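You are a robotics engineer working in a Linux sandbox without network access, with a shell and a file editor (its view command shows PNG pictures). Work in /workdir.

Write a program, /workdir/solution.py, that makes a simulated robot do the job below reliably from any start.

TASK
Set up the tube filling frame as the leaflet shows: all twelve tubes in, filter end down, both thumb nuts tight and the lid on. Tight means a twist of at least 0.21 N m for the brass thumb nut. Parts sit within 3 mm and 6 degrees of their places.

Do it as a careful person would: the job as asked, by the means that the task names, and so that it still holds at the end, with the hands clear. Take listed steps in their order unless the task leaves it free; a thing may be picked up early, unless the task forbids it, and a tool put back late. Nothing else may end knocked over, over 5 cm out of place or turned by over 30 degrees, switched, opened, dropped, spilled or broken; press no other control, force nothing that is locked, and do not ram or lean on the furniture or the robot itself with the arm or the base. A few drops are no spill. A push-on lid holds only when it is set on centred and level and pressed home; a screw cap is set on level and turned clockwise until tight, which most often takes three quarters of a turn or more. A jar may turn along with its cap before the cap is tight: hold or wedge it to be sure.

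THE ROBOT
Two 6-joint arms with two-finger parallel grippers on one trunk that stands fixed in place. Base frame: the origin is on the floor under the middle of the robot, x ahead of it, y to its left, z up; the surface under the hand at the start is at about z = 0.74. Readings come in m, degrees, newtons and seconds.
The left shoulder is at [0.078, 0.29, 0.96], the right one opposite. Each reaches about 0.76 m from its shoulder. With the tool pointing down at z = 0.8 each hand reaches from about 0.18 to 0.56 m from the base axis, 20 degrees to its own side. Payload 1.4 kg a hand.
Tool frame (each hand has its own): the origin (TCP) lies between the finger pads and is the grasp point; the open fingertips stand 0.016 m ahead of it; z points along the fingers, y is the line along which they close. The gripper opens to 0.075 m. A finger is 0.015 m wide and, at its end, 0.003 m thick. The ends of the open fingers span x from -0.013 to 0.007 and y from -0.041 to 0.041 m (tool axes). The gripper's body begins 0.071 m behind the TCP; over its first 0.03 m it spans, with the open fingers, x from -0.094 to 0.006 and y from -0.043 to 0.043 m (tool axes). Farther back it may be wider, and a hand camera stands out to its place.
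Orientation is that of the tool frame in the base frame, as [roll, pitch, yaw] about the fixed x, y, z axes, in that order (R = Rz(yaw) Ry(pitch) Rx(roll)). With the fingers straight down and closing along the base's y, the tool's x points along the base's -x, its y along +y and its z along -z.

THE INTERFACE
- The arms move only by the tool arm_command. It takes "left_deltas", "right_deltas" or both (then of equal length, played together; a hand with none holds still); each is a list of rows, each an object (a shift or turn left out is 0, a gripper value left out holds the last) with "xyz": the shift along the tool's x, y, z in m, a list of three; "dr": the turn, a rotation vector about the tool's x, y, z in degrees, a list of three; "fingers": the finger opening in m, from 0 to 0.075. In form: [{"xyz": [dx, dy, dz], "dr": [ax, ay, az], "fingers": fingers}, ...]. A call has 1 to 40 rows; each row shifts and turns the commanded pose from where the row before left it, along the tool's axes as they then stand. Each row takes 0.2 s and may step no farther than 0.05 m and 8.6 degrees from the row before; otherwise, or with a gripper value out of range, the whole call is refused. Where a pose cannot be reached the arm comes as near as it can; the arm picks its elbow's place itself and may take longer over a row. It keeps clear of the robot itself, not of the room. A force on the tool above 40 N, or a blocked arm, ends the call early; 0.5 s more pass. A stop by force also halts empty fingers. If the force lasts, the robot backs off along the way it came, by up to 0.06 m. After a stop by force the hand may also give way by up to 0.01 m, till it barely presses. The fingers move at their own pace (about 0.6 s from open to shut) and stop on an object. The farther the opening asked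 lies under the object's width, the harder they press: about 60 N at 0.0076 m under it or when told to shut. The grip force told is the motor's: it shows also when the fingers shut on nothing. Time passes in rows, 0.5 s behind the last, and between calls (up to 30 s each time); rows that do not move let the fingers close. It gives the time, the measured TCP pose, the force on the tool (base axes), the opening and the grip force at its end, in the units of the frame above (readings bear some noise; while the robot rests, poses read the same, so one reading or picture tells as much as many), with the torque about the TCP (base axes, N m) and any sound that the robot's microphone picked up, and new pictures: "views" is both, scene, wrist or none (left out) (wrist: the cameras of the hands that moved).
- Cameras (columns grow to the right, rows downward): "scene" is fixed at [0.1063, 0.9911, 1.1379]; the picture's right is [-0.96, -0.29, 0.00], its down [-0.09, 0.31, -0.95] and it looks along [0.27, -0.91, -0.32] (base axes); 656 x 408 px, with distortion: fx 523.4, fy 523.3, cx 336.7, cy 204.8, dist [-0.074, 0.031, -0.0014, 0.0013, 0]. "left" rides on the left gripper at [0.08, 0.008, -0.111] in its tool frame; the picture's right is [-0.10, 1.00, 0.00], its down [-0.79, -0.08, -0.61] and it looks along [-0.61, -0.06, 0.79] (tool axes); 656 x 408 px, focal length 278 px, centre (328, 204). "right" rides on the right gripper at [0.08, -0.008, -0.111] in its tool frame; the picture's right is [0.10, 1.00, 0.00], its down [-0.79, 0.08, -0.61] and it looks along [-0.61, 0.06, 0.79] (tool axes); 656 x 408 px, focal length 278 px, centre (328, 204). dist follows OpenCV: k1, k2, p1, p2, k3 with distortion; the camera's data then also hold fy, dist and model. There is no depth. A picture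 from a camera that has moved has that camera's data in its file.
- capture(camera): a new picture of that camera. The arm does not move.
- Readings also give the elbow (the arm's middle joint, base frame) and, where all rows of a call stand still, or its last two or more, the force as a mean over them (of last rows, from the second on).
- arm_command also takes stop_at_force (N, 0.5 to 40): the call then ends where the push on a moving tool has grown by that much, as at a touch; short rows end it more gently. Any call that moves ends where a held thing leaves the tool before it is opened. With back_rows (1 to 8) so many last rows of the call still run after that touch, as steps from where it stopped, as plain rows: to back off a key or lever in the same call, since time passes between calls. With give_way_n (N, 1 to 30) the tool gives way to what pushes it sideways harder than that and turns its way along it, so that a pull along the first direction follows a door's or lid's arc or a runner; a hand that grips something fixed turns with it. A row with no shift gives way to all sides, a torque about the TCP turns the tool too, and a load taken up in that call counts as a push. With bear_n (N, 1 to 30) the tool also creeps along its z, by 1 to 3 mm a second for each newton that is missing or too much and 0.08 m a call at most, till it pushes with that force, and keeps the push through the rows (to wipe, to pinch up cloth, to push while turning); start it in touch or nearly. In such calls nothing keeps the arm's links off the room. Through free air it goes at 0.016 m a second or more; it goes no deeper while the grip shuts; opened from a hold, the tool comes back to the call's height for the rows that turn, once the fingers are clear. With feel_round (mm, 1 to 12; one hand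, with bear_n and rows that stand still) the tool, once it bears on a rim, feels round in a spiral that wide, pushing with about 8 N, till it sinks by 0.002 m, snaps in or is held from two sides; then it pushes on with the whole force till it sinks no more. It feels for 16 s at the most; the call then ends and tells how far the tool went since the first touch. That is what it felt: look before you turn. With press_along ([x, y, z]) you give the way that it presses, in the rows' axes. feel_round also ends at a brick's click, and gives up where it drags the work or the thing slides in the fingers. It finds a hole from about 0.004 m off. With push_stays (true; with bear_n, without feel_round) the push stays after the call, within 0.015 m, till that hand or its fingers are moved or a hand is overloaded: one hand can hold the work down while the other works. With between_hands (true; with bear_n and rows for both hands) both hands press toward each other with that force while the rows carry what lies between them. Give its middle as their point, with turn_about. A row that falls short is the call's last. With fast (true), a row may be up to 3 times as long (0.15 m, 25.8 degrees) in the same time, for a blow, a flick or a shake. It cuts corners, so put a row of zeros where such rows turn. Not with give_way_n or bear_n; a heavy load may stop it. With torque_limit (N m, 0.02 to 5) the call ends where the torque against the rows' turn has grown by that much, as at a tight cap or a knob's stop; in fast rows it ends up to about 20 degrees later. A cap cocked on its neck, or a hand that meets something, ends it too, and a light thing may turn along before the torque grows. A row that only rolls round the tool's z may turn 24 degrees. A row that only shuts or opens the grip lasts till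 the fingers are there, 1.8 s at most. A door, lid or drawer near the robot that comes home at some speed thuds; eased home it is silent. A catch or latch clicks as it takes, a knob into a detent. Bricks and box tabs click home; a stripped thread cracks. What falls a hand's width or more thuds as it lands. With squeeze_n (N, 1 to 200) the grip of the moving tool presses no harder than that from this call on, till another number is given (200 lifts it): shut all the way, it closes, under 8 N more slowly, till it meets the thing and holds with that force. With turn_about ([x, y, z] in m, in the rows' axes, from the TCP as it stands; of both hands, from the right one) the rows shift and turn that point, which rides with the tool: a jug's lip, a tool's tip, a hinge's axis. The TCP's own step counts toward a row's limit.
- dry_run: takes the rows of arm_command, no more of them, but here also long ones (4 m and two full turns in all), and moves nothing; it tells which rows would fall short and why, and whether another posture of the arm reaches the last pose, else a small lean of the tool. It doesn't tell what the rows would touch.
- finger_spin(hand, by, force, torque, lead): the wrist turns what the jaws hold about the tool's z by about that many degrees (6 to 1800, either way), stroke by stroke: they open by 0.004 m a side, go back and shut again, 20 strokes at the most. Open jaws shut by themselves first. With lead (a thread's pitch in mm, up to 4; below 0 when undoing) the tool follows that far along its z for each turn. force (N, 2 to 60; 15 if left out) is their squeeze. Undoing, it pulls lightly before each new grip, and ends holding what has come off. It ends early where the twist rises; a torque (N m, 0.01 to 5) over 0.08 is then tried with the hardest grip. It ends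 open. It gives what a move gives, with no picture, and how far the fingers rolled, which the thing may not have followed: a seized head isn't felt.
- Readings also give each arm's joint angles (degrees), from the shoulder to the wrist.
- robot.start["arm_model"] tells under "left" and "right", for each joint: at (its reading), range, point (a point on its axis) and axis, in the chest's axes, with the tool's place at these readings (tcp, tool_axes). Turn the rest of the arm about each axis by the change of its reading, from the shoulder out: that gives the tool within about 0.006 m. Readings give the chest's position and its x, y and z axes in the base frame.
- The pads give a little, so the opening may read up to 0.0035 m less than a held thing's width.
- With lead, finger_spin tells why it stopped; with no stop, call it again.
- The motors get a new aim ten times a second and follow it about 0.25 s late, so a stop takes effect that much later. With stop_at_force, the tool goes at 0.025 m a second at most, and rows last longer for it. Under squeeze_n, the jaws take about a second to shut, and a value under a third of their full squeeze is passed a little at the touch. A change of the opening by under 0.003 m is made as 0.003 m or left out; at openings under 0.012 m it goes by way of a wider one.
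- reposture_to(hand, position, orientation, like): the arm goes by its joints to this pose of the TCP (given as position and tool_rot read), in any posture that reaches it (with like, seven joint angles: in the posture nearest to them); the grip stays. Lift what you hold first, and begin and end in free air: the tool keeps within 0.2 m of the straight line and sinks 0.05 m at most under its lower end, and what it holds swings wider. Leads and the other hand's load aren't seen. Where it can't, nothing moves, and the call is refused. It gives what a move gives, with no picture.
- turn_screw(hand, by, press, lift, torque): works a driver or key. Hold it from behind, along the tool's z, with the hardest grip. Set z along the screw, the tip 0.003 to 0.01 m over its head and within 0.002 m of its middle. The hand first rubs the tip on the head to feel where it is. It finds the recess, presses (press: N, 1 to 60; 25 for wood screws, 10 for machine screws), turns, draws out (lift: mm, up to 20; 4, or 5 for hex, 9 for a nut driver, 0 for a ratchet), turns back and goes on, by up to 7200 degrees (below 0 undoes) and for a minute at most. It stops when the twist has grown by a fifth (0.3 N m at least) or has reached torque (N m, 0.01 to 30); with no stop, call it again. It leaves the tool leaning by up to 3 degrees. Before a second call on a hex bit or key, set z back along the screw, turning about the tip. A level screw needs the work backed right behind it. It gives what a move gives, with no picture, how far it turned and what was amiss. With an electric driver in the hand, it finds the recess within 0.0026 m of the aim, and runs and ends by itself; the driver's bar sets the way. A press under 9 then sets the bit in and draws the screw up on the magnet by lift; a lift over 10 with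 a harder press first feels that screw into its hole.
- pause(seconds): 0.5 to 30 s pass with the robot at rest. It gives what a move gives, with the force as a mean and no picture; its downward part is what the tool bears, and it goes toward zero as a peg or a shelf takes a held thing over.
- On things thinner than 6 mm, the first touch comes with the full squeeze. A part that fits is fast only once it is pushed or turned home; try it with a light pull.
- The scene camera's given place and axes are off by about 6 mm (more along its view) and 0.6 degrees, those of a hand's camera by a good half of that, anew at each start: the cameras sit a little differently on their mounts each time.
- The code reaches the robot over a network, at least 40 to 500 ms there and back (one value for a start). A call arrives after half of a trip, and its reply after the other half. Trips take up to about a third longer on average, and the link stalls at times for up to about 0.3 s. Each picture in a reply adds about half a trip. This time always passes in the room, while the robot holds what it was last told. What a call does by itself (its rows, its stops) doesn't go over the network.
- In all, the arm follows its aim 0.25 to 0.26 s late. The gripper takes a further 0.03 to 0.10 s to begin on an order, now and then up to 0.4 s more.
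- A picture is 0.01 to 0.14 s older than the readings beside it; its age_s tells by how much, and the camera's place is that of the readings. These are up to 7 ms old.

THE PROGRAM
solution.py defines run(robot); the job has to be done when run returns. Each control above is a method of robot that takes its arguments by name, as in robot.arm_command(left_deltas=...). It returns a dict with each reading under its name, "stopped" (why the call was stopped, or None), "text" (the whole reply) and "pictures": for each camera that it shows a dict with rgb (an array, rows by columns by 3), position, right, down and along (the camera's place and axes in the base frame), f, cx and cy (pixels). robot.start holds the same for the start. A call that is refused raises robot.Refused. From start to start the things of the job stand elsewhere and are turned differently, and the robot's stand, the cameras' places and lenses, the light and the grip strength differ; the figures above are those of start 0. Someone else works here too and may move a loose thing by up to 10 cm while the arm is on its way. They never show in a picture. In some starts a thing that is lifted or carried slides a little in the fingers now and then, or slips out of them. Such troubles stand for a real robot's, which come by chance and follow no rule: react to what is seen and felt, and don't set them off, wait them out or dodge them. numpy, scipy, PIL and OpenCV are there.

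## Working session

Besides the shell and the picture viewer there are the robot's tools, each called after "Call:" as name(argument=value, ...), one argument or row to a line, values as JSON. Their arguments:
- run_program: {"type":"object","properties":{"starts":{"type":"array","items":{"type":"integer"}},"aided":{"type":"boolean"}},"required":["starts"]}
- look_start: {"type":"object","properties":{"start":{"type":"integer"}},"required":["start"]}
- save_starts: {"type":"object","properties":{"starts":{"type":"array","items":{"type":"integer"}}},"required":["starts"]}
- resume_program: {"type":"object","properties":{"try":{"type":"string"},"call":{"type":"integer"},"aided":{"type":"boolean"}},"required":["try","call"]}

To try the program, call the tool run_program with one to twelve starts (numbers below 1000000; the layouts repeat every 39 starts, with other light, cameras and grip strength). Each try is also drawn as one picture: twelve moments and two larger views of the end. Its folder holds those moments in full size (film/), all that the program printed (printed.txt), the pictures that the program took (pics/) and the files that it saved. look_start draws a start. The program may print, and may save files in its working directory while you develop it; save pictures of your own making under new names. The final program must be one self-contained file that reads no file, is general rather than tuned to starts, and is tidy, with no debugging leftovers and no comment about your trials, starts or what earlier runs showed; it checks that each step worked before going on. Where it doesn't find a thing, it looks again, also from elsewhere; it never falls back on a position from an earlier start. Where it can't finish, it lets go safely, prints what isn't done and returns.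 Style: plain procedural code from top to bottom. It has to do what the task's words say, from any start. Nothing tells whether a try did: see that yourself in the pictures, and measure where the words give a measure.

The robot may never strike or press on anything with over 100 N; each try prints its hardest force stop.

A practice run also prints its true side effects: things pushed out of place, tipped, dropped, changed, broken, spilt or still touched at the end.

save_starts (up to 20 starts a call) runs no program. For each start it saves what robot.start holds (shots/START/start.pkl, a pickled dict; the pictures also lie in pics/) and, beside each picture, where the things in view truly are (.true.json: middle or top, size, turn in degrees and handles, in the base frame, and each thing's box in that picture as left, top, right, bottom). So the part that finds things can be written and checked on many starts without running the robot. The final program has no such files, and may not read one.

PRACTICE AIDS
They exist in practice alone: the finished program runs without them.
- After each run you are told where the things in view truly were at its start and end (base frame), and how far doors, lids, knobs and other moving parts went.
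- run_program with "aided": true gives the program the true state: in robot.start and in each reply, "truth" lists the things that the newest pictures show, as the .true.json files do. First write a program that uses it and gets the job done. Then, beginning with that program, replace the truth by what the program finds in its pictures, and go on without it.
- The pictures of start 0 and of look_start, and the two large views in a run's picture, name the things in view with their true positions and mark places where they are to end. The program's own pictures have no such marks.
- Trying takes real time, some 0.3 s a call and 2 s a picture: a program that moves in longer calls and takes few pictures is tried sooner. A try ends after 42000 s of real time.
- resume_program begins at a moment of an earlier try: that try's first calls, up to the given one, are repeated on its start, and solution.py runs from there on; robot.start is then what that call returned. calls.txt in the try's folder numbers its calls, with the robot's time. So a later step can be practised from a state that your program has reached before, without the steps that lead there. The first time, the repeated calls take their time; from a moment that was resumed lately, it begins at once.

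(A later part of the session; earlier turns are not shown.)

```bash
cd /workdir; wc -l src/*.py; ls dev | head -150 | tr '\n' ' '
```

```text
   335 src/a_core.py
   512 src/b_see.py
   234 src/c_space.py
   233 src/d_move.py
   417 src/e_plan.py
   176 src/f_watch.py
   375 src/g_job.py
   138 src/h_end.py
  2420 total
```

```bash
cd /workdir; grep -n "^def " src/*.py | awk -F: '{print $1":"$2":"$3}' | sed 's/src\///; s/def //' | cut -c1-130
```

```text
a_core.py:21:shift(x=0.0, y=0.0, z=0.0)
a_core.py:28:turn(axis, angle)
a_core.py:36:flat(x, y, yaw=0.0)
a_core.py:40:inverse(pose)
a_core.py:47:apply(pose, points)
a_core.py:54:to_pose(step)
a_core.py:60:to_step(pose)
a_core.py:64:adjoint(pose)
a_core.py:71:length(vectors)
a_core.py:75:unit(vectors)
a_core.py:79:heading(pose)
a_core.py:83:spread(turns, shifts)
a_core.py:108:azimuth(hand, pose)
a_core.py:112:link_frames(hand, joints)
a_core.py:120:ideal_joints(hand, pose)
a_core.py:136:gravity_torques(hand, joints, masses)
a_core.py:145:loads(hand)
a_core.py:149:weight_torques(hand, joints)
a_core.py:153:stand_error(hand)
a_core.py:157:true_tool(hand, joints)
a_core.py:168:true_camera(view)
a_core.py:176:tool(hand)
a_core.py:180:true_joints(hand, poses)
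a_core.py:184:joint_room(hand, angles)
a_core.py:191:readings_at(hand, angles)
a_core.py:235:kind(name)
a_core.py:239:children(parent)
a_core.py:243:family(name)
a_core.py:247:where(name)
a_core.py:256:upright(name)
a_core.py:261:where_with_jacobian(name)
a_core.py:272:loosen(name, deviations, frame=None)
a_core.py:281:set_pose(name, parent, pose, deviations, frame=None)
a_core.py:287:on_table(degrees, distance)
a_core.py:291:correct(change)
a_core.py:297:age_filter(hand, travel, amount=1)
a_core.py:309:note_readings(reply)
a_core.py:321:begin(robot)
b_see.py:14:corners(low, high)
b_see.py:18:hand_pieces(hand, opening)
b_see.py:27:arm_balls(hand, angles)
b_see.py:35:ramp(values, low, high)
b_see.py:39:wood_tone(view, tones)
b_see.py:53:colour_maps(view)
b_see.py:69:project(view, points)
b_see.py:74:robot_mask(view)
b_see.py:92:make_view(hand, picture)
b_see.py:101:note_camera(view)
b_see.py:105:pixel_index(view, pixels)
b_see.py:110:edge_table(part)
b_see.py:144:face_table(part)
b_see.py:159:occluders(camera)
b_see.py:171:hidden(blockers, points, owners)
b_see.py:180:edge_rows(name, eye)
b_see.py:211:outline(view, name, pose, blockers)
b_see.py:230:sample(image, pixels)
b_see.py:235:find_edges(view, line, reach)
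b_see.py:256:relative(view, name)
b_see.py:263:coarse_step(view, lines, pose, covariance)
b_see.py:288:match(view, name, pose, covariance, step, blockers, reaches)
b_see.py:310:fitting_share(line, fitting)
b_see.py:318:fit(view, name, needed=0.6, search=False)
b_see.py:348:shrink(cross, covariance, information)
b_see.py:353:revisit(view)
b_see.py:359:solve_afresh(views, prior, play)
b_see.py:384:remember()
b_see.py:388:probes(name)
b_see.py:400:tube_probes(places, gaps)
b_see.py:405:known_pixels(view, skip)
b_see.py:420:colour_score(views, masks, tries, colour, inside, around, wood_share=0.0)
b_see.py:436:candidates(views, name, near, radius)
b_see.py:479:trial_share(views, name)
b_see.py:491:detect(views, name, near=(520, 50), radius=720, rests=())
c_space.py:12:cells(points)
c_space.py:17:distance_from(mask)
c_space.py:21:lattice(low, high, spacing)
c_space.py:28:solid_points(solid)
c_space.py:43:hand_points(hand, opening)
c_space.py:48:part_points(name)
c_space.py:54:carrier(name)
c_space.py:59:part_heights(names)
c_space.py:68:standing(skip=())
c_space.py:72:with_robot(heights)
c_space.py:77:map_table(views)
c_space.py:99:obstacles(skip=())
c_space.py:109:balls(hand, angles)
c_space.py:114:tool_poses(hand, angles)
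c_space.py:118:angles_now(hand)
c_space.py:122:crowding(hand, angles, points, maps, level)
c_space.py:137:arm_gap(hand, angles)
c_space.py:146:line(start, end, step=3 * DEG)
c_space.py:150:straight(hand, start, end)
c_space.py:157:way_out(hand, pose, points, maps, level)
c_space.py:176:connect(hand, start, end, points, maps, level)
c_space.py:208:ways(hand, poses, opening)
c_space.py:219:above(hand, pose, opening)
c_space.py:226:route(hand, goal, opening)
d_move.py:8:pointing(x, y, z, yaw, tilt=0, lean=0)
d_move.py:13:control(name, **arguments)
d_move.py:21:command(hand, aims, fingers=None, look=False, **options)
d_move.py:43:picture(hand, pictures=())
d_move.py:49:set_fingers(hand, opening, rows=2, look=False, **options)
d_move.py:53:timed(hand, leg, speed)
d_move.py:67:drive(hand, readings, bias=None, rest=1, **options)
d_move.py:81:droop(hand, joints)
d_move.py:86:learn_bias(hand)
d_move.py:92:follow(hand, legs, speeds=40, afresh=False, **options)
d_move.py:101:slide(hand, goal, speed=12, **options)
d_move.py:106:travel(hand, goal, opening=None, look=False)
d_move.py:120:rise(hand, look=False)
d_move.py:125:levers(hand, point)
d_move.py:132:bear(hand, force, point=(0, 0, 0))
d_move.py:139:touches(hand)
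d_move.py:143:creep(hand, point, miss)
d_move.py:154:settle(hand, goal, point=(0, 0, 0), within=1.0, turned=1.5)
d_move.py:171:park(hand)
d_move.py:184:fit_all(view, names)
d_move.py:188:missing()
d_move.py:192:pin_room(name)
d_move.py:199:survey()
e_plan.py:20:gripping(x, lowest, yaw, tilt, lean=0)
e_plan.py:27:grasp_table(part)
e_plan.py:49:symmetries(name)
e_plan.py:53:spun(name, poses, grasps)
e_plan.py:58:pose_costs(hand, poses, opening=0, maps=None)
e_plan.py:73:table_costs(hand, name, poses, grasps, maps=None)
e_plan.py:80:seat_costs(hand, name, seats, grasps, maps)
e_plan.py:90:free_seats(name)
e_plan.py:101:seat_poses(name)
e_plan.py:109:seated(name)
e_plan.py:113:nearer_hand(name)
e_plan.py:117:in_batches(rate, items)
e_plan.py:122:best(costs)
e_plan.py:126:pick_costs(name, maps)
e_plan.py:131:grasp_poses(name, grasp, spin)
e_plan.py:136:holds_on(name)
e_plan.py:142:direct_plan(name)
e_plan.py:151:grasp_costs(name)
e_plan.py:155:onward_costs(name)
e_plan.py:162:outline_points(name)
e_plan.py:167:stage_plan(name, holds, onward, keep_clear=None)
e_plan.py:205:relay_plan(name, onward, keep_clear=None)
e_plan.py:218:pinch_plan(name)
e_plan.py:238:station_costs(poses)
e_plan.py:262:tow_poses(name)
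e_plan.py:273:tow_hold(name, start, end, maps)
e_plan.py:288:tow_step(name, states, posts, ways)
e_plan.py:297:tow_plan(name, goal_costs, proven)
e_plan.py:348:tow_ends(post, path)
e_plan.py:352:tow_cost(name, post, path, maps)
e_plan.py:361:first_sound_plan(name, plans, loose, proven)
e_plan.py:382:fetch_plan(name)
e_plan.py:399:swept(name, moves, margin)
e_plan.py:407:reach_to(name)
e_plan.py:411:lane_to(name)
f_watch.py:7:odd_rests(name)
f_watch.py:13:bulk(view, name)
f_watch.py:23:agreement(view, name)
f_watch.py:29:off_centre(view, name)
f_watch.py:34:refit(view, name, deviations, frame=None)
f_watch.py:50:observe(view)
f_watch.py:78:viewpoint(hand, points, owners, across)
f_watch.py:114:look_at(points, owners=(), hands=SIDE, across=None)
f_watch.py:123:look_at_part(name, hands=SIDE)
f_watch.py:127:forget(name)
f_watch.py:134:confirm(name)
f_watch.py:143:search(name)
f_watch.py:162:locate(name)
f_watch.py:168:clear_doubts()
g_job.py:7:make_room(hand, poses)
g_job.py:15:approach(hand, name, offset, opening)
g_job.py:28:come_down(hand, goal, within=1.2, heights=(12,))
g_job.py:40:grip(hand, name, firmly=False)
g_job.py:50:pick(hand, name, grasp)
g_job.py:67:check_hold(hand, name, view)
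g_job.py:77:let_go(hand, name, parent, pose, deviations)
g_job.py:85:put_on_table(hand, name, onward, keep_clear=None)
g_job.py:103:hole_points(name)
g_job.py:108:seat_errors(name, seat)
g_job.py:114:line_up(hand, name, seat, height, nudge)
g_job.py:126:watch_over(hand, name, seat)
g_job.py:139:thread(hand, name, seat)
g_job.py:162:put_in_frame(hand, name)
g_job.py:188:tow(name, post, way, path)
g_job.py:221:haul(hand, stretch, lifting)
g_job.py:237:draw_in(name)
g_job.py:270:set_aside(name, onward, keep_clear)
g_job.py:278:tow_or_clear(name, moves, blockers)
g_job.py:287:bring_in(name)
g_job.py:303:station_base()
g_job.py:311:advance(name)
g_job.py:330:free_hand(hand)
g_job.py:340:recover()
g_job.py:345:set_down_strays(wanted=())
g_job.py:353:persist(step, *arguments)
g_job.py:373:next_tube()
h_end.py:12:stroke_plan(name)
h_end.py:29:nut_gap(name)
h_end.py:33:swing(hand, name, tools, end, speed=40, **options)
h_end.py:41:stroke(hand, name, tools, enough=None)
h_end.py:69:run_down(hand, name, tools)
h_end.py:78:tighten(name)
h_end.py:102:assemble(done)
h_end.py:117:withdraw(hand)
h_end.py:127:run(robot)
```

```bash
cd /workdir; cat src/f_watch.py; sed -n 385,512p src/b_see.py
```

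```text
# ---------------------------------------------------------------- keeping track of the parts

SURE = 0.6
TABLE_MIDDLE = np.array([480.0, 50, 0])


def odd_rests(name):
    """How else a part may rest than upright on the table: a tube in the rack, a fallen nut on head and neck or rim."""
    lying = (shift(-15, 0, 8.6) @ turn(1, 71.8 * DEG), shift(-15, 0, 14.25) @ turn(1, 90 * DEG)) if name in NUTS else ()
    return [shift(0, 0, 6)] if name in TUBES else [turn(2, yaw * DEG) @ pose for pose in lying for yaw in YAWS[::2]]


def bulk(view, name):
    """Of a part and the long parts on it, those that a picture should show, the plainest first.

    The rack is faint against the table, so its tubes stand for it.
    """
    members = children(name) if name == "rack" else [name] + [child for child in children(name) if child in LONG_PARTS]
    return sorted((member for member in members if view["shares"][member] is not None),
                  key=view["weights"].get, reverse=True)


def agreement(view, name):
    """The share of their edges that fit."""
    weights = np.array([view["weights"][member] for member in bulk(view, name)])
    return weights @ [view["shares"][member] for member in bulk(view, name)] / max(weights.sum(), 1)


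def off_centre(view, name):
    """Whether a part in the hand that took this picture is placed beside the fingers' middle, where it can't be."""
    return S["parent"][name] == view["hand"] and abs((S["pose"][name] @ S["hold"][name])[1, 3]) > 2.5


def refit(view, name, deviations, frame=None):
    """Fit a part that may have shifted a little."""
    before, shares, needed = remember(), dict(view["shares"]), max(0.66, agreement(view, name) + 0.1)
    loosen(name, deviations, frame)
    plainest = bulk(view, name)[0]
    share = fit(view, plainest, search=True)
    if (share or 0) >= SURE:
        fit_all(view, [member for member in family(name) if member != plainest])
        view["shares"][plainest] = share
        if agreement(view, name) >= needed and not off_centre(view, name):
            return True
    S.update(before)
    view["shares"] = shares
    return False


def observe(view):
    """Correct the filter by a picture. Notes which parts it shows in their places, and which it should have shown."""
    held = children("left") + children("right")
    for name in held:
        loosen(name, spread(0.25, 0.25))
    fit_all(view, S["pose"])
    if max((share for share in view["shares"].values() if share is not None), default=1) < SURE:
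        view.update(picture(view["hand"]))
        fit_all(view, S["pose"])
    note_camera(view)
    for name in children(None) + held:
        pose, share = where(name), agreement(view, name)
        if share >= SURE or not bulk(view, name):
            continue
        if name in held:
            if not refit(view, name, spread(4, 4)):
                refit(view, name, spread((2, 14, 2), (6, 1, 6)), tool(S["parent"][name]) @ shift(0, 0, 6))
        elif length(pose[:3, 3] - view["camera"][:3, 3]) < 520 and not refit(view, name, on_table(3, 4)):
            if share < 0.4 and name != "rack" and detect([view], name, pose[:2, 3], 130, odd_rests(name)):
                fit_all(view, family(name))
            elif share < 0.35:
                S["doubted"].add(name)
    view["hidden"] = {name for name, share in view["shares"].items() if share is None}
    view["shown"] = {name for name, share in view["shares"].items() if max(share or 0, agreement(view, name)) >= SURE}
    S["doubted"] -= view["shown"]
    return view


def viewpoint(hand, points, owners, across):
    """A free pose from which this hand's camera has these points near and in plain sight, and its cost.

    It looks across a given direction if it can, and stays where it is unless another place is clearly better.
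    """
    random, maps, count = S["random"], obstacles(), 1500
    centre = points.mean(0)
    yaws = azimuth(hand, shift(*centre)) / DEG + random.uniform(-85, 85, count)
    poses = pointing(0, 0, 0, yaws, random.uniform(-25, 50, count))
    rays = unit(np.c_[random.uniform((-0.8, -0.55), (0.8, -0.12), (count, 2)), np.ones(count)])
    rays *= random.uniform(200, 520, (count, 1))
    poses[:, :3, 3] = centre - apply(poses @ S["mount"][hand], rays[:, None])[:, 0]
    poses[0] = tool(hand)
    cameras, angles = poses @ S["mount"][hand], true_joints(hand, poses)
    local, sights = apply(inverse(cameras), points), centre - cameras[:, :3, 3]
    right, down = (local[..., :2] / np.maximum(local[..., 2:], 1)).transpose(2, 0, 1)
    framed = (abs(right) < 1.1) & (down > -0.68) & (down < np.minimum(0.7 * abs(right) - 0.1, 0.4))
    costs = length(sights) / 100 + 8 * (1 - framed.mean(1)) + pose_costs(hand, poses) + 0.3 * length(angles - angles[0])
    if across is None:
        costs += random.uniform(0, 0.7, count) + 3 * (length(poses[:, :3, 3] - poses[0, :3, 3]) < 30)
    else:
        costs += 5 * (unit(sights) @ unit(across)) ** 2 + (1 if S["failures"] else -0.7) * (np.arange(count) == 0)
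    chosen = np.argsort(costs)[:400]
    chosen = chosen[(costs[chosen] < IMPOSSIBLE) & (arm_gap(hand, angles[chosen]) > 75 - 12 * (chosen == 0))]
    chosen = chosen[(crowding(hand, angles[chosen], hand_points(hand, 0), maps, 2) == 0) | (chosen == 0)][:40]
    centres, found = balls(OTHER[hand], angles_now(OTHER[hand])), [(np.inf, None)]
    for i in chosen:
        sight = np.linspace(cameras[i, :3, 3], points, 15)[:-2]
        covered = (length(sight[:, :, None] - centres) < 0.8 * BALL_RADII).any((0, 2))
        faces = occluders(cameras[i])
        faces = [each[~np.isin(faces[2] // 10, [PARTS.index(name) for name in owners])] for each in faces]
        covered |= hidden(faces, local[i], np.full(len(points), -1))
        found.append((costs[i] + 8 * covered.mean(), poses[i]))
    return min(found, key=lambda each: each[0])


def look_at(points, owners=(), hands=SIDE, across=None):
    """Take a picture of some points with the free hand that sees them better."""
    options = [(*viewpoint(hand, points, owners, across), hand) for hand in hands if not children(hand)]
    _, pose, hand = min(options, key=lambda option: option[0])
    if pose is None:
        raise RuntimeError("no place to look from")
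    return observe(picture(hand) if np.allclose(pose, tool(hand)) else travel(hand, pose, 0, look=True))


def look_at_part(name, hands=SIDE):
    return look_at(apply(where(name), part_points(name)[::11]), family(name), hands)


def forget(name):
    for member in family(name)[::-1]:
        S["last"][member] = where(member)[:3, 3]
        del S["pose"][member], S["parent"][member]
        S["doubted"].discard(member)


def confirm(name):
    """Look at a part, twice if need be. One that doesn't show is given up, unless it carries others."""
    if any(name in look_at_part(name)["shown"] for _ in range(2)):
        return True
    if not children(name):
        forget(name)
    return False


def search(name):
    """Find a part that isn't where it was thought to be: near its last place first, then all over the table."""
    centre, views = where(name)[:3, 3] if name in S["pose"] else S["last"].get(name, TABLE_MIDDLE), []
    support = SEATS[kind(name)][0] if kind(name) in SEATS else None
    for seat in seat_poses(name) if support == "base" or support and seated(support) else ():
        if length(seat[:2, 3] - centre[:2]) < 20:
            set_pose(name, support, seat, spread(0.5, (0.5, 0.5, 2)))
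            if confirm(name):
                return
    for radius in (60, 110, 110, 160, 220, 300, 700, 700, 700, 700, 700, 700):
        spots = GRID[::10, ::10][(S["inland"][::10, ::10] > 0)]
        spots = spots[length(spots[:, :2] - centre[:2]) < max(radius, length(spots[:, :2] - centre[:2]).min() + 60)]
        middle = spots[S["random"].integers(len(spots))] if radius > 150 else spots.mean(0)
        views = views[-5:] + [look_at(spots[length(spots - middle) < 120])]
        if len(views) > 1 and detect(views, name, centre[:2], radius + 60, odd_rests(name)) and confirm(name):
            return
    raise RuntimeError(f"the {kind(name)} is nowhere to be seen")


def locate(name):
    """Make sure of where a part is."""
    if not confirm(name):
        search(name)


def clear_doubts():
    for name in PARTS:
        if name not in S["pose"]:
            search(name)
    for name in standing():
        if name in S["doubted"] and (name != "rack" or children(name)):
            locate(name)


    return {key: S[key].copy() for key in ("arms", "cov", "pose", "parent", "fits")}


def probes(name):
    """Points on a standing part's colour, and points round it (x, y, outward x and y, near and far height)."""
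    _, colour, _, _, half_x, half_y, bottom, top = SOLIDS[kind(name)][0]
    xs, ys = (np.linspace(-1, 1, 2 + int(h / 12)) * max(0.62 * h, h - 6) if h > 5 else [0] for h in (half_x, half_y))
    inside = [(x, y, top - 1) for x in xs for y in ys]
    if top - bottom > 40:
        inside += [(0, 0, z) for z in np.linspace(5, top - 12, 6)]
    around = [(x, k * (half_y + 7), 0, k, 0, top) for x in xs for k in (-1, 1)]
    around += [(k * (half_x + 7), y, k, 0, 0, top) for y in ys for k in (-1, 1)]
    return colour, np.array(inside), np.array(around)


def tube_probes(places, gaps):
    return (PALE, np.array([(x, y, z) for x, y in places for z in (45, 70, 98)]),
            np.array([(x, y, 0, 0, 60, 60) for x, y in gaps]))


def known_pixels(view, skip):
    """The pixels that the robot or parts other than these hide."""
    mask = view["mask"].astype(np.uint8)
    to_camera = inverse(true_camera(view)[0])
    for name in S["pose"]:
        for _, _, x, y, half_x, half_y, bottom, top in SOLIDS[kind(name)] if name not in skip else ():
            box = corners((x - half_x, y - half_y, bottom), (x + half_x, y + half_y, top))
            box = apply(to_camera @ where(name), box)
            if box[:, 2].min() > 20:
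                hull = cv2.convexHull(project(view, box).round().astype(np.int32))
                cv2.fillConvexPoly(mask, hull, 1)
                cv2.polylines(mask, [hull], True, 1, 2)
    return mask > 0


def colour_score(views, masks, tries, colour, inside, around, wood_share=0.0):
    """How well parts at these places (x, y, yaw) agree with the colours of the pictures."""
    poses, sums = flat(*tries.T).astype(np.float32), np.zeros((4, len(tries)))
    backs = inverse(poses)
    for view, mask in zip(views, masks):
        seen_from = inverse(view["camera"]).astype(np.float32) @ poses
        facing = ((apply(backs, view["camera"][:3, 3])[:, None, :2] - around[:, :2]) * around[:, 2:4]).sum(2) > 0
        ring = np.dstack([np.tile(around[:, :2], (len(tries), 1, 1)), np.where(facing, around[:, 4], around[:, 5])])
        on, off = (pixel_index(view, project(view, apply(seen_from, points))) for points in (inside, ring))
        clear = (1 - view["maps"][colour][off]) * (1 - wood_share + wood_share * view["maps"][WOOD][off])
        weight = np.minimum(1, 400 / length(seen_from[:, :3, 3])) ** 3
        sums += weight * np.array([(view["maps"][colour][on] * ~mask[on]).mean(1), (~mask[on]).mean(1),
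                                   (clear * ~mask[off]).mean(1), (~mask[off]).mean(1)])
    return sums[0] / (sums[1] + 0.4 * np.maximum(1 - sums[1], 0.3)) * (sums[2] + 0.06) / (sums[3] + 0.1)


def candidates(views, name, near, radius):
    """Likely poses of a part on the table by its colour, best first. The rack is known by its tubes."""
    if name == "rack" and not children(name):
        return []
    if name == "rack":
        places = np.array([S["pose"][tube][:2, 3] for tube in children(name)])
        pattern = tube_probes(places, [(x, y) for x in (-112, -96, -64, -32, 0, 32, 64, 96, 112) for y in (-18, 18)])
    else:
        pattern = probes(name) + (0.6,)
    masks, spots = [known_pixels(view, family(name)) for view in views], []
    for view, mask in zip(views, masks):
        camera, (rows, columns) = view["camera"], np.nonzero((view["maps"][pattern[0]] > 0.6) & ~mask)
        rays = np.c_[(np.c_[columns, rows] - view["centre"]) / view["focal"], np.ones(len(rows))] @ camera[:3, :3].T
        hits = camera[:2, 3] + rays[:, :2] * (camera[2, 3] - pattern[1][:, 2].mean()) / np.maximum(-rays[:, 2:], 1e-3)
        spots.append(hits[(length(hits - near) < radius) & (length(hits - camera[:2, 3]) < 2.2 * camera[2, 3])])
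    spots = np.vstack(spots)
    if S["inland"] is not None:
        spots = spots[S["inland"][cells(spots)] > (0 if name == "rack" else -35)]
    spots = np.unique((spots / 4).round() @ (1, 1j)) * 4
    if len(spots) < 4:
        return []
    random = S["random"]
    spots = np.c_[spots.real, spots.imag, np.zeros(len(spots))]
    if name == "rack":
        single = tube_probes([(0, 0)], [(-11, 0), (11, 0), (0, -11), (0, 11)])
        spots = spots[np.argsort(-colour_score(views, masks, spots, *single))[:80]]
    tries = spots[random.integers(len(spots), size=8000)] + random.uniform(-np.pi, np.pi, (8000, 1)) * (0, 0, 1)
    if name == "rack":
        tries[:, :2] = (flat(*tries.T) @ shift(*-places[random.integers(len(places), size=8000)].T))[:, :2, 3]
    for width in (12, 8, 5, 3, 2, 1, 0):
        score = colour_score(views, masks, tries, *pattern)
        order, best = np.argsort(-score), []
        while len(order) and len(best) < 8:
            best.append(order[0])
            order = order[length(tries[order, :2] - tries[order[0], :2]) > 25]
        result = [flat(*tries[i]) for i in best if score[i] > max(0.35, 0.8 * score.max())]
        noise = random.normal(size=(60 * len(best), 3)) * (width, width, width / 70)
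        tries = np.r_[tries[best], np.repeat(tries[best], 60, 0) + noise]
    if name == "rack" and result:
        result[1:1] = [result[0] @ shift(x) for x in (-32, 32, -64, 64)]
    return result[:7 if name == "rack" else 3]


def trial_share(views, name):
    """Fit a part and what it carries to pictures. The rack would also fit a hole aside, but for its last two tubes."""
    shares = {member: [] for member in family(name)[::-1]}
    for view in views:
        if len(views) > 1:
            revisit(view)
        for member, found in shares.items():
            found += [share for share in [fit(view, member)] if share is not None]
    worst = sorted(np.mean(found) for member, found in shares.items() if found and member in TUBES)[:2]
    return min(np.mean(sum(shares.values(), []) or [0]), 0.35 + np.mean(worst) if worst and name == "rack" else 1)


def detect(views, name, near=(520, 50), radius=720, rests=()):
    """Search pictures for a part on the table, upright or in one of these rests, and take it into the filter."""
    best = (0, remember())
    if name == "rack" and name not in S["pose"]:
        set_pose(name, None, flat(-2000, 0), on_table(1, 1))
        for tube, (x, y) in zip(TUBES, RACK_HOLES):
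            set_pose(tube, name, where(name) @ shift(x, y, 6), spread((0.3, 0.3, 1), 0.3))
    prepared = remember()
    for rest, pose in itertools.product([np.eye(4), *rests], candidates(views, name, near, radius)):
        lying = rest[2, 2] < 1
        if lying and best[0] > 0.85:
            break
        set_pose(name, None, pose @ rest, on_table(12 if lying else 3, 6 if len(views) == 1 else 4))
        share = trial_share(sorted(views, key=lambda view: length(view["camera"][:3, 3] - pose[:3, 3])), name)
        share -= 0.05 * lying
        if share > max(best[0], 0.7 if name == "rack" else 0.78 if len(views) == 1 else 0.55):
            best = (share, remember())
        S.update({key: value.copy() for key, value in prepared.items()})
    S.update(best[1])
    return best[0]
```

```bash
cd /workdir; sed -n 1,216p src/e_plan.py; sed -n 195,335p src/a_core.py
```

```text
# ---------------------------------------------------------------- grasps and seats

IMPOSSIBLE = 20
WIDTH = {"base": 8, "pad": 56, "block": 56, "tray": 56, "tube": 8, "sleeve": 22, "nut": 28.5, "lid": 20}
OPENING = {"base": 32, "pad": 75, "block": 75, "tray": 75, "tube": 22, "sleeve": 40, "nut": 46, "lid": 40}
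# what a part rests on in the frame, at which places and height, and how far it goes down to get there
SEATS = {
    "pad": ("base", [(0, 0)], 16, POST_TOP - 16),
    "block": ("base", [(0, 0)], 24, POST_TOP - 24),
    "tube": ("block", BLOCK_HOLES, 0, 30),
    "sleeve": ("base", [(x, 0) for x in POSTS], 54, POST_TOP - 54),
    "tray": ("base", [(0, 0)], 125, POST_TOP - 125),
    "nut": ("base", [(x, 0) for x in POSTS], 141, POST_TOP - 141),
    "lid": ("tray", [(0, 0)], 17.5, 6),
}
YAWS = np.arange(0, 360, 15)
PINCH_OPENING = 29


def gripping(x, lowest, yaw, tilt, lean=0):
    """A tool pose with the pads about a point this far ahead of a part's middle, and the lower tip at this height."""
    pose = pointing(0, 0, 0, 0, tilt, lean)
    tips = apply(pose, corners((-5, -39, 16), (7, 39, 16)))
    return turn(2, yaw * DEG) @ shift(x - 6 * pose[0, 2], -6 * pose[1, 2], lowest - tips[:, 2].min()) @ pose


def grasp_table(part):
    """The tool's poses on a part as it takes it and as it then holds it, and what each grasp costs."""
    tilts = (-8, 0, 9, 18, 27, 36, 44)
    rows = {
        "tube": [(0, 72, 0, t, 0, abs(t - 16) / 20) for t in (10, 16, 23, 30, 36, 42, 47)],
        "sleeve": [(-3, np.clip(1.3 * t, 38, 52), 0, t, 0, abs(t - 20) / 30) for t in (0, 10, 20, 30, 40, 50, 58, 68)],
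        "nut": [(-2.5, 15.5, 0, t, 0, abs(t - 10) / 25) for t in (0, 10, 20, 30, 40, 49, 56)]
        + [(-2.5 * np.sign(t), 14, 0, t, 0, 2 + abs(t) / 25) for t in (-70, -55, -42, -30, 64, 76)],
        "lid": [(-2, 12.5, yaw, t, 0, t / 40) for yaw in YAWS[:12] for t in (0, 15, 30, 42, 53)],
        "pad": [(x, 1.5, 0, t, 0, abs(t) / 40 + abs(x) / 70) for x in (2, -30, -58) for t in tilts],
        "block": [(x, 6 - abs(lean) / 4, 0, t, lean, abs(t) / 40 + abs(x) / 30 + abs(lean) / 8)
                  for x in (2, -25) for t in tilts for lean in (0, -8, 8, -15, 15)],
        "tray": [(x, 2.5, 0, t, lean, abs(t) / 40 + abs(x) / 30 + abs(lean) / 6)
                 for x in (0, -35) for t in tilts for lean in (0, -9, 9)],
    }[part]
    taking = np.array([gripping(*row[:5]) for row in rows])
    return taking, taking @ turn(0, -np.array(rows)[:, 4] * DEG), np.array(rows)[:, 5]


GRASPS = {part: grasp_table(part) for part in SEATS}


def symmetries(name):
    return turn(2, (YAWS if kind(name) in ("tube", "sleeve", "nut") else np.array([0, 180])) * DEG)


def spun(name, poses, grasps):
    """Tool poses for part poses, by grasp and by the turns that leave the part the same."""
    return poses[..., None, None, :, :] @ (symmetries(name) @ grasps[:, None])


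def pose_costs(hand, poses, opening=0, maps=None):
    """What tool poses cost for being near the joints' limits, postures that have failed, and things in the maps."""
    angles = true_joints(hand, poses)
    room = joint_room(hand, angles) / DEG
    costs = np.where(room > 0, 1.5 * ramp(room, 16, 0) ** 2, IMPOSSIBLE - room / 4)
    costs += 0.15 * abs(angles[..., 4:]).sum(-1) + 1.5 * (room > 0) * ramp(angles[..., 2], 48 * DEG, 32 * DEG) ** 2
    for failed_hand, posture in S["failures"][1:]:
        costs += 2 * (failed_hand == hand) * ramp(length(angles - posture), 25 * DEG, 10 * DEG)
    if maps is not None and (room > 0).any():
        points = hand_points(hand, opening)
        touching, near = (crowding(hand, angles[room > 0], points, maps, level) for level in (0, 1))
        costs[room > 0] += IMPOSSIBLE * (touching > 0) + np.minimum(near / 60, 2)
    return costs


def table_costs(hand, name, poses, grasps, maps=None):
    """The cost of taking a part from, or setting it on, these poses; by pose, grasp and turn."""
    tools = spun(name, poses, grasps)
    lifted = shift(0, 0, 30 if kind(name) == "tube" else 15) @ tools
    return np.maximum(pose_costs(hand, tools, OPENING[kind(name)], maps), pose_costs(hand, lifted))


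def seat_costs(hand, name, seats, grasps, maps):
    """The cost of seating a part, by seat, grasp and turn, and how far above its seat it has to be let go."""
    tools, depth = spun(name, seats, grasps), SEATS[kind(name)][3]
    sliding = kind(name) in ("pad", "block", "sleeve")
    drops = np.arange(0, 61, 6) if sliding else np.array([8 * (name in TUBES)])
    costs = np.array([pose_costs(hand, shift(0, 0, drop) @ tools, OPENING[kind(name)], maps) + drop / 25
                      for drop in drops])
    return costs.min(0) + pose_costs(hand, shift(0, 0, depth + 10) @ tools), drops[costs.argmin(0)]


def free_seats(name):
    """The places in the frame that are still open to a part. For a tube, those farthest from the hand come first."""
    support, places, height, _ = SEATS[kind(name)]
    taken = [S["pose"][other][:2, 3] for other in children(support) if kind(other) == kind(name) and other != name]
    seats = np.array([shift(x, y, height) for x, y in places if all(length(spot - (x, y)) > 10 for spot in taken)])
    if kind(name) == "tube":
        distances = length((where(support) @ seats)[:, :3, 3] - SHOULDER[nearer_hand("rack")][:3, 3])
        return seats[[distances.argmax()]]
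    return seats


def seat_poses(name):
    """The free seats in the room, also where the part below isn't in the frame yet."""
    support = SEATS[kind(name)][0]
    if support == "base" or seated(support):
        return where(support) @ free_seats(name)
    return where("base") @ shift(0, 0, SEATS[support][2]) @ free_seats(name)


def seated(name):
    return S["parent"].get(name) == SEATS[kind(name)][0]


def nearer_hand(name):
    return "left" if where(name)[1, 3] > 0 else "right"


def in_batches(rate, items):
    """Rate many items a few at a time, which spares memory."""
    return np.concatenate([rate(items[i:i + 200]) for i in range(0, len(items), 200)])


def best(costs):
    return np.unravel_index(costs.argmin(), costs.shape)


def pick_costs(name, maps):
    taking, _, costs = GRASPS[kind(name)]
    return {hand: table_costs(hand, name, where(name), taking, maps) + costs[:, None] for hand in SIDE}


def grasp_poses(name, grasp, spin):
    """The tool's pose on a part as it takes it and as it then holds it."""
    return [symmetries(name)[spin] @ poses[grasp] for poses in GRASPS[kind(name)][:2]]


def holds_on(name):
    """The tool's pose on a held part as it is and as it was meant to be, and whether these are nearly the same."""
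    holds = np.array([inverse(S["pose"][name]), S["hold"][name]])
    return holds, (abs(to_step(inverse(holds[1]) @ holds[0])) < spread(6, 7)).all()


def direct_plan(name):
    """The cheapest way to take a part straight to its seat: cost, hand and grasp."""
    maps, holding, plans = obstacles(), GRASPS[kind(name)][1], []
    for hand, picks in pick_costs(name, maps).items():
        costs = picks + seat_costs(hand, name, seat_poses(name), holding, maps)[0].min((0, 2))[:, None]
        plans.append((costs.min(), hand, grasp_poses(name, *best(costs))))
    return min(plans, key=lambda plan: plan[0])


def grasp_costs(name):
    return {hand: GRASPS[kind(name)][2] for hand in SIDE}


def onward_costs(name):
    """For each hand and grasp, the cost of seating a part that has been taken."""
    _, holding, costs = GRASPS[kind(name)]
    maps = obstacles([name])
    return {hand: costs + seat_costs(hand, name, seat_poses(name), holding, maps)[0].min((0, 2)) for hand in SIDE}


def outline_points(name):
    _, _, _, _, half_x, half_y, _, _ = SOLIDS[kind(name)][0]
    return lattice((-half_x, -half_y, 0), (half_x, half_y, 0), 18)


def stage_plan(name, holds, onward, keep_clear=None):
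    """The best spot on the table to set a part on: cost, hand, number of the hold, and the part's pose there.

    For each hand, holds gives the tool's poses on the held part and their costs.
    """
    taking, maps = GRASPS[kind(name)][0], obstacles([name])
    blocked = (part_heights(standing([name])) > 0) | (S["ground"] > 0)
    room = distance_from(blocked if keep_clear is None else blocked | keep_clear)
    yaws = np.arange(0, np.pi, np.pi / 18) if len(symmetries(name)) == 2 else np.zeros(1)
    spots = flat(*np.meshgrid(np.arange(200, 720, 18), np.arange(-600, 720, 24), yaws)).reshape(-1, 4, 4)
    index = cells(apply(spots, outline_points(name)))
    gaps, inland = room[index].min(1), S["inland"][index].min(1)
    extra = 2 * ramp(gaps, 65, 15) ** 2 + 2 * ramp(inland, 30, -10) ** 2
    extra = extra + length(spots[:, :2, 3] - where(name)[:2, 3]) / 600
    spots, extra = (each[(gaps > 16) & (inland > (-10 if len(yaws) > 1 else 12))] for each in (spots, extra))

    def rate(chosen, maps):
        sets = [(hand, table_costs(hand, name, spots[chosen], poses, maps) + costs[:, None])
                for hand, (poses, costs) in holds.items() if len(poses)]
        takes = [(table_costs(hand, name, spots[chosen], taking[costs <= costs.min() + 4], maps).min(2)
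                  + costs[costs <= costs.min() + 4]).min(1) for hand, costs in onward.items()]
        return sets, extra[chosen] + np.min([costs.min((1, 2)) for _, costs in sets], 0) + 0.5 * np.min(takes, 0)

    plans = [(np.inf, None, None, None)]
    if not len(spots) or not any(len(poses) for poses, _ in holds.values()):
        return plans[0]
    totals = in_batches(lambda chosen: rate(chosen, None)[1], np.arange(len(spots)))
    for spot in np.argsort(totals)[:150]:
        if totals[spot] + 0.5 > min(plan[0] for plan in plans):
            break
        sets, total = rate([spot], maps)
        hand, costs = min(sets, key=lambda each: each[1].min())
        if costs.min() < IMPOSSIBLE:
            _, hold, spin = best(costs)
            plans.append((total[0], hand, hold, spots[spot] @ symmetries(name)[spin]))
    return min(plans, key=lambda plan: plan[0])


def relay_plan(name, onward, keep_clear=None):
    """The cheapest way to move a part to a better spot: cost, hand and grasp."""
    holding, picks = GRASPS[kind(name)][1], pick_costs(name, obstacles())
    usable = {hand: np.argsort(costs.min(1))[:min(8, (costs.min(1) < IMPOSSIBLE).sum())]
              for hand, costs in picks.items()}
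    holds = {hand: (holding[grasps], picks[hand].min(1)[grasps]) for hand, grasps in usable.items()}
    cost, hand, hold, _ = stage_plan(name, holds, onward, keep_clear)
    if hand is None:
        return cost, None, None
    grasp = usable[hand][hold]
    return cost, hand, grasp_poses(name, grasp, picks[hand][grasp].argmin())



# ---------------------------------------------------------------- parts

WOOD, BLUE, RED, BRASS, YELLOW, CORK, PALE, PAPER, BLACK, LIGHT, ANY = range(11)
POSTS = (-112, 112)
POST_TOP = 151
BLOCK_HOLES = [(28 * i - 70, y) for i in range(6) for y in (-14, 14)]
RACK_HOLES = [(32 * i - 80, y) for i in range(6) for y in (-18, 18)]
# form, colour, x, y, half length or radius, half width, bottom and top; a plate shows only the outline of its top,
# and a wall only the outer side of that
SOLIDS = {
    "base": [("box", BLUE, 0, 0, 134.7, 39.4, 0.8, 14.5)] + [("rod", ANY, x, 0, 4, 4, 15, 149.6) for x in POSTS],
    "pad": [("box", RED, 0, 0, 128, 28, 0.5, 8)],
    "block": [("box", PALE, 0, 0, 128, 28, 0.6, 30)],
    "rack": [("box", ANY, 0, 0, 100, 37, 0, 29.5)],
    "tube": [("rod", PAPER, 0, 0, 3.92, 3.92, 30, 100), ("rod", CORK, 0, 0, 3.92, 3.92, 0, 30)],
    "sleeve": [("rod", BLACK, 0, 0, 11, 11, 0.3, 71)],
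    "tray": [("plate", PALE, 0, 0, 127.8, 27.6, 0, 8.5)]
    + [("wall", PALE, 0, y, 88, 1.4, 9, 22.4) for y in (-26.4, 26.4)]
    + [("wall", ANY, x, 0, 1.2, 25, 9, 22.4) for x in (-86.2, 86.2)],
    "nut": [("rod", BRASS, 0, 0, 14.25, 14.25, 16, 27), ("rod", BRASS, 0, 0, 9, 9, 0, 16)],
    "lid": [("plate", YELLOW, 0, 0, 88, 28, 0, 10), ("rod", BLACK, 0, 0, 9.9, 9.9, 10, 29.3)],
}
# x, y, radius and height of the holes' mouths
HOLES = {
    "pad": [(x, 0, 4.6, 7.5) for x in POSTS],
    "block": [(x, 0, 4.4, 29) for x in POSTS] + [(x, y, 4.3, 28.9) for x, y in BLOCK_HOLES],
    "sleeve": [(0, 0, 4.6, 71)],
    "tray": [(x, 0, 4.2, 8.6) for x in POSTS] + [(x, y, 8.8, 8.6) for x, y in BLOCK_HOLES],
    "nut": [(0, 0, 4.5, 27)],
}
MASS = {"base": 0, "pad": 0.13, "block": 0.45, "tube": 0, "sleeve": 0.03, "tray": 0.35, "nut": 0.06, "lid": 0.06}
TUBES = [f"tube {i + 1}" for i in range(12)]
SLEEVES, NUTS = ["sleeve 1", "sleeve 2"], ["nut 1", "nut 2"]
PARTS = ["base", "pad", "lid", "block", "tray", "rack"] + NUTS + SLEEVES + TUBES
PART_SLOT = {name: slice(60 + 6 * i, 66 + 6 * i) for i, name in enumerate(PARTS)}
LONG_PARTS = ("pad", "block", "tray")


def kind(name):
    return name.split()[0]


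def children(parent):
    return [name for name, holder in S["parent"].items() if holder == parent]


def family(name):
    return [name] + [member for child in children(name) for member in family(child)]


def where(name):
    """A part's pose in the room. Each pose is kept relative to what carries the part."""
    if name is None:
        return np.eye(4)
    if name in SIDE:
        return tool(name)
    return where(S["parent"][name]) @ S["pose"][name]


def upright(name):
    """A frame at a part's place that has the room's axes."""
    return shift(*where(name)[:3, 3])


def where_with_jacobian(name):
    if name is None:
        return np.eye(4), np.zeros((6, len(S["cov"])))
    if name in SIDE:
        return true_tool(name, S["joints"][name])
    pose, jacobian = where_with_jacobian(S["parent"][name])
    pose = pose @ S["pose"][name]
    jacobian[:, PART_SLOT[name]] = adjoint(pose)
    return pose, jacobian


def loosen(name, deviations, frame=None):
    """Add doubt to a part's pose, given about the axes of a frame in the room (by default level, at the part)."""
    pose = where(name)
    if frame is None:
        frame = flat(pose[0, 3], pose[1, 3], heading(pose)) @ shift(0, 0, pose[2, 3])
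    factor = adjoint(inverse(pose) @ frame) * deviations
    S["cov"][PART_SLOT[name], PART_SLOT[name]] += factor @ factor.T


def set_pose(name, parent, pose, deviations, frame=None):
    S["parent"][name], S["pose"][name] = parent, inverse(where(parent)) @ pose
    S["cov"][PART_SLOT[name]] = S["cov"][:, PART_SLOT[name]] = 0
    loosen(name, deviations, frame)


def on_table(degrees, distance):
    return spread((0.05, 0.05, degrees), (distance, distance, 0.2))


def correct(change):
    S["arms"] += change[:60]
    for name in S["pose"]:
        S["pose"][name] = S["pose"][name] @ to_pose(change[PART_SLOT[name]])


def age_filter(hand, travel, amount=1):
    """The play in the joints changes when the arm moves."""
    keep = np.exp(-travel / (12 * DEG))
    slot = np.arange(60)[ARM_SLOT[hand]]
    play, offset = slot[PLAY], slot[OFFSET]
    S["arms"][play] *= keep
    S["cov"][play] *= keep
    S["cov"][:, play] *= keep
    S["cov"][play, play] += (1 - keep ** 2) * (amount * PLAY_SPREAD) ** 2
    S["cov"][offset, offset] += (1 - keep ** 2) * (0.2 * PLAY_SPREAD) ** 2


def note_readings(reply):
    S["reply"] = reply
    for hand in SIDE:
        pose = shift(*(1000 * np.array(reply[hand + "_position"]) - (0, 0, TABLE_HEIGHT)))
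        pose[:3, :3] = Rotation.from_euler("xyz", reply[hand + "_tool_rot"], degrees=True).as_matrix()
        joints = ideal_joints(hand, pose)
        if hand in S["joints"]:
            travel = length(joints - S["joints"][hand])
            age_filter(hand, travel + min(10 * travel, 1.5 * DEG))
        S["joints"][hand], S["opening"][hand] = joints, 1000 * reply[hand + "_opening"]


def begin(robot):
    S.clear()
    S.update(robot=robot, arms=np.tile(ARM_MEAN, 2), parent={}, pose={}, joints={}, opening={}, mount={}, fits={},
             wood={}, cov=np.diag(np.r_[ARM_SPREAD, ARM_SPREAD, np.zeros(6 * len(PARTS))] ** 2))
    note_readings(robot.start)
    S.update(aim=dict(S["joints"]), slack={hand: np.zeros(6) for hand in SIDE}, inland=None, doubted=set(), last={},
             bias={hand: np.zeros(6) for hand in SIDE}, lead={}, hold={}, random=np.random.default_rng(0),
             posture=(None, np.zeros(6)), failures=[])
    for hand in SIDE:
        picture = robot.start["pictures"][hand]
        camera = shift(*(1000 * np.array(picture["position"]) - (0, 0, TABLE_HEIGHT)))
        camera[:3, :3] = Rotation.from_matrix(np.array([picture[k] for k in ("right", "down", "along")]).T).as_matrix()
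        S["mount"][hand] = inverse(link_frames(hand, S["joints"][hand])[6]) @ camera
```

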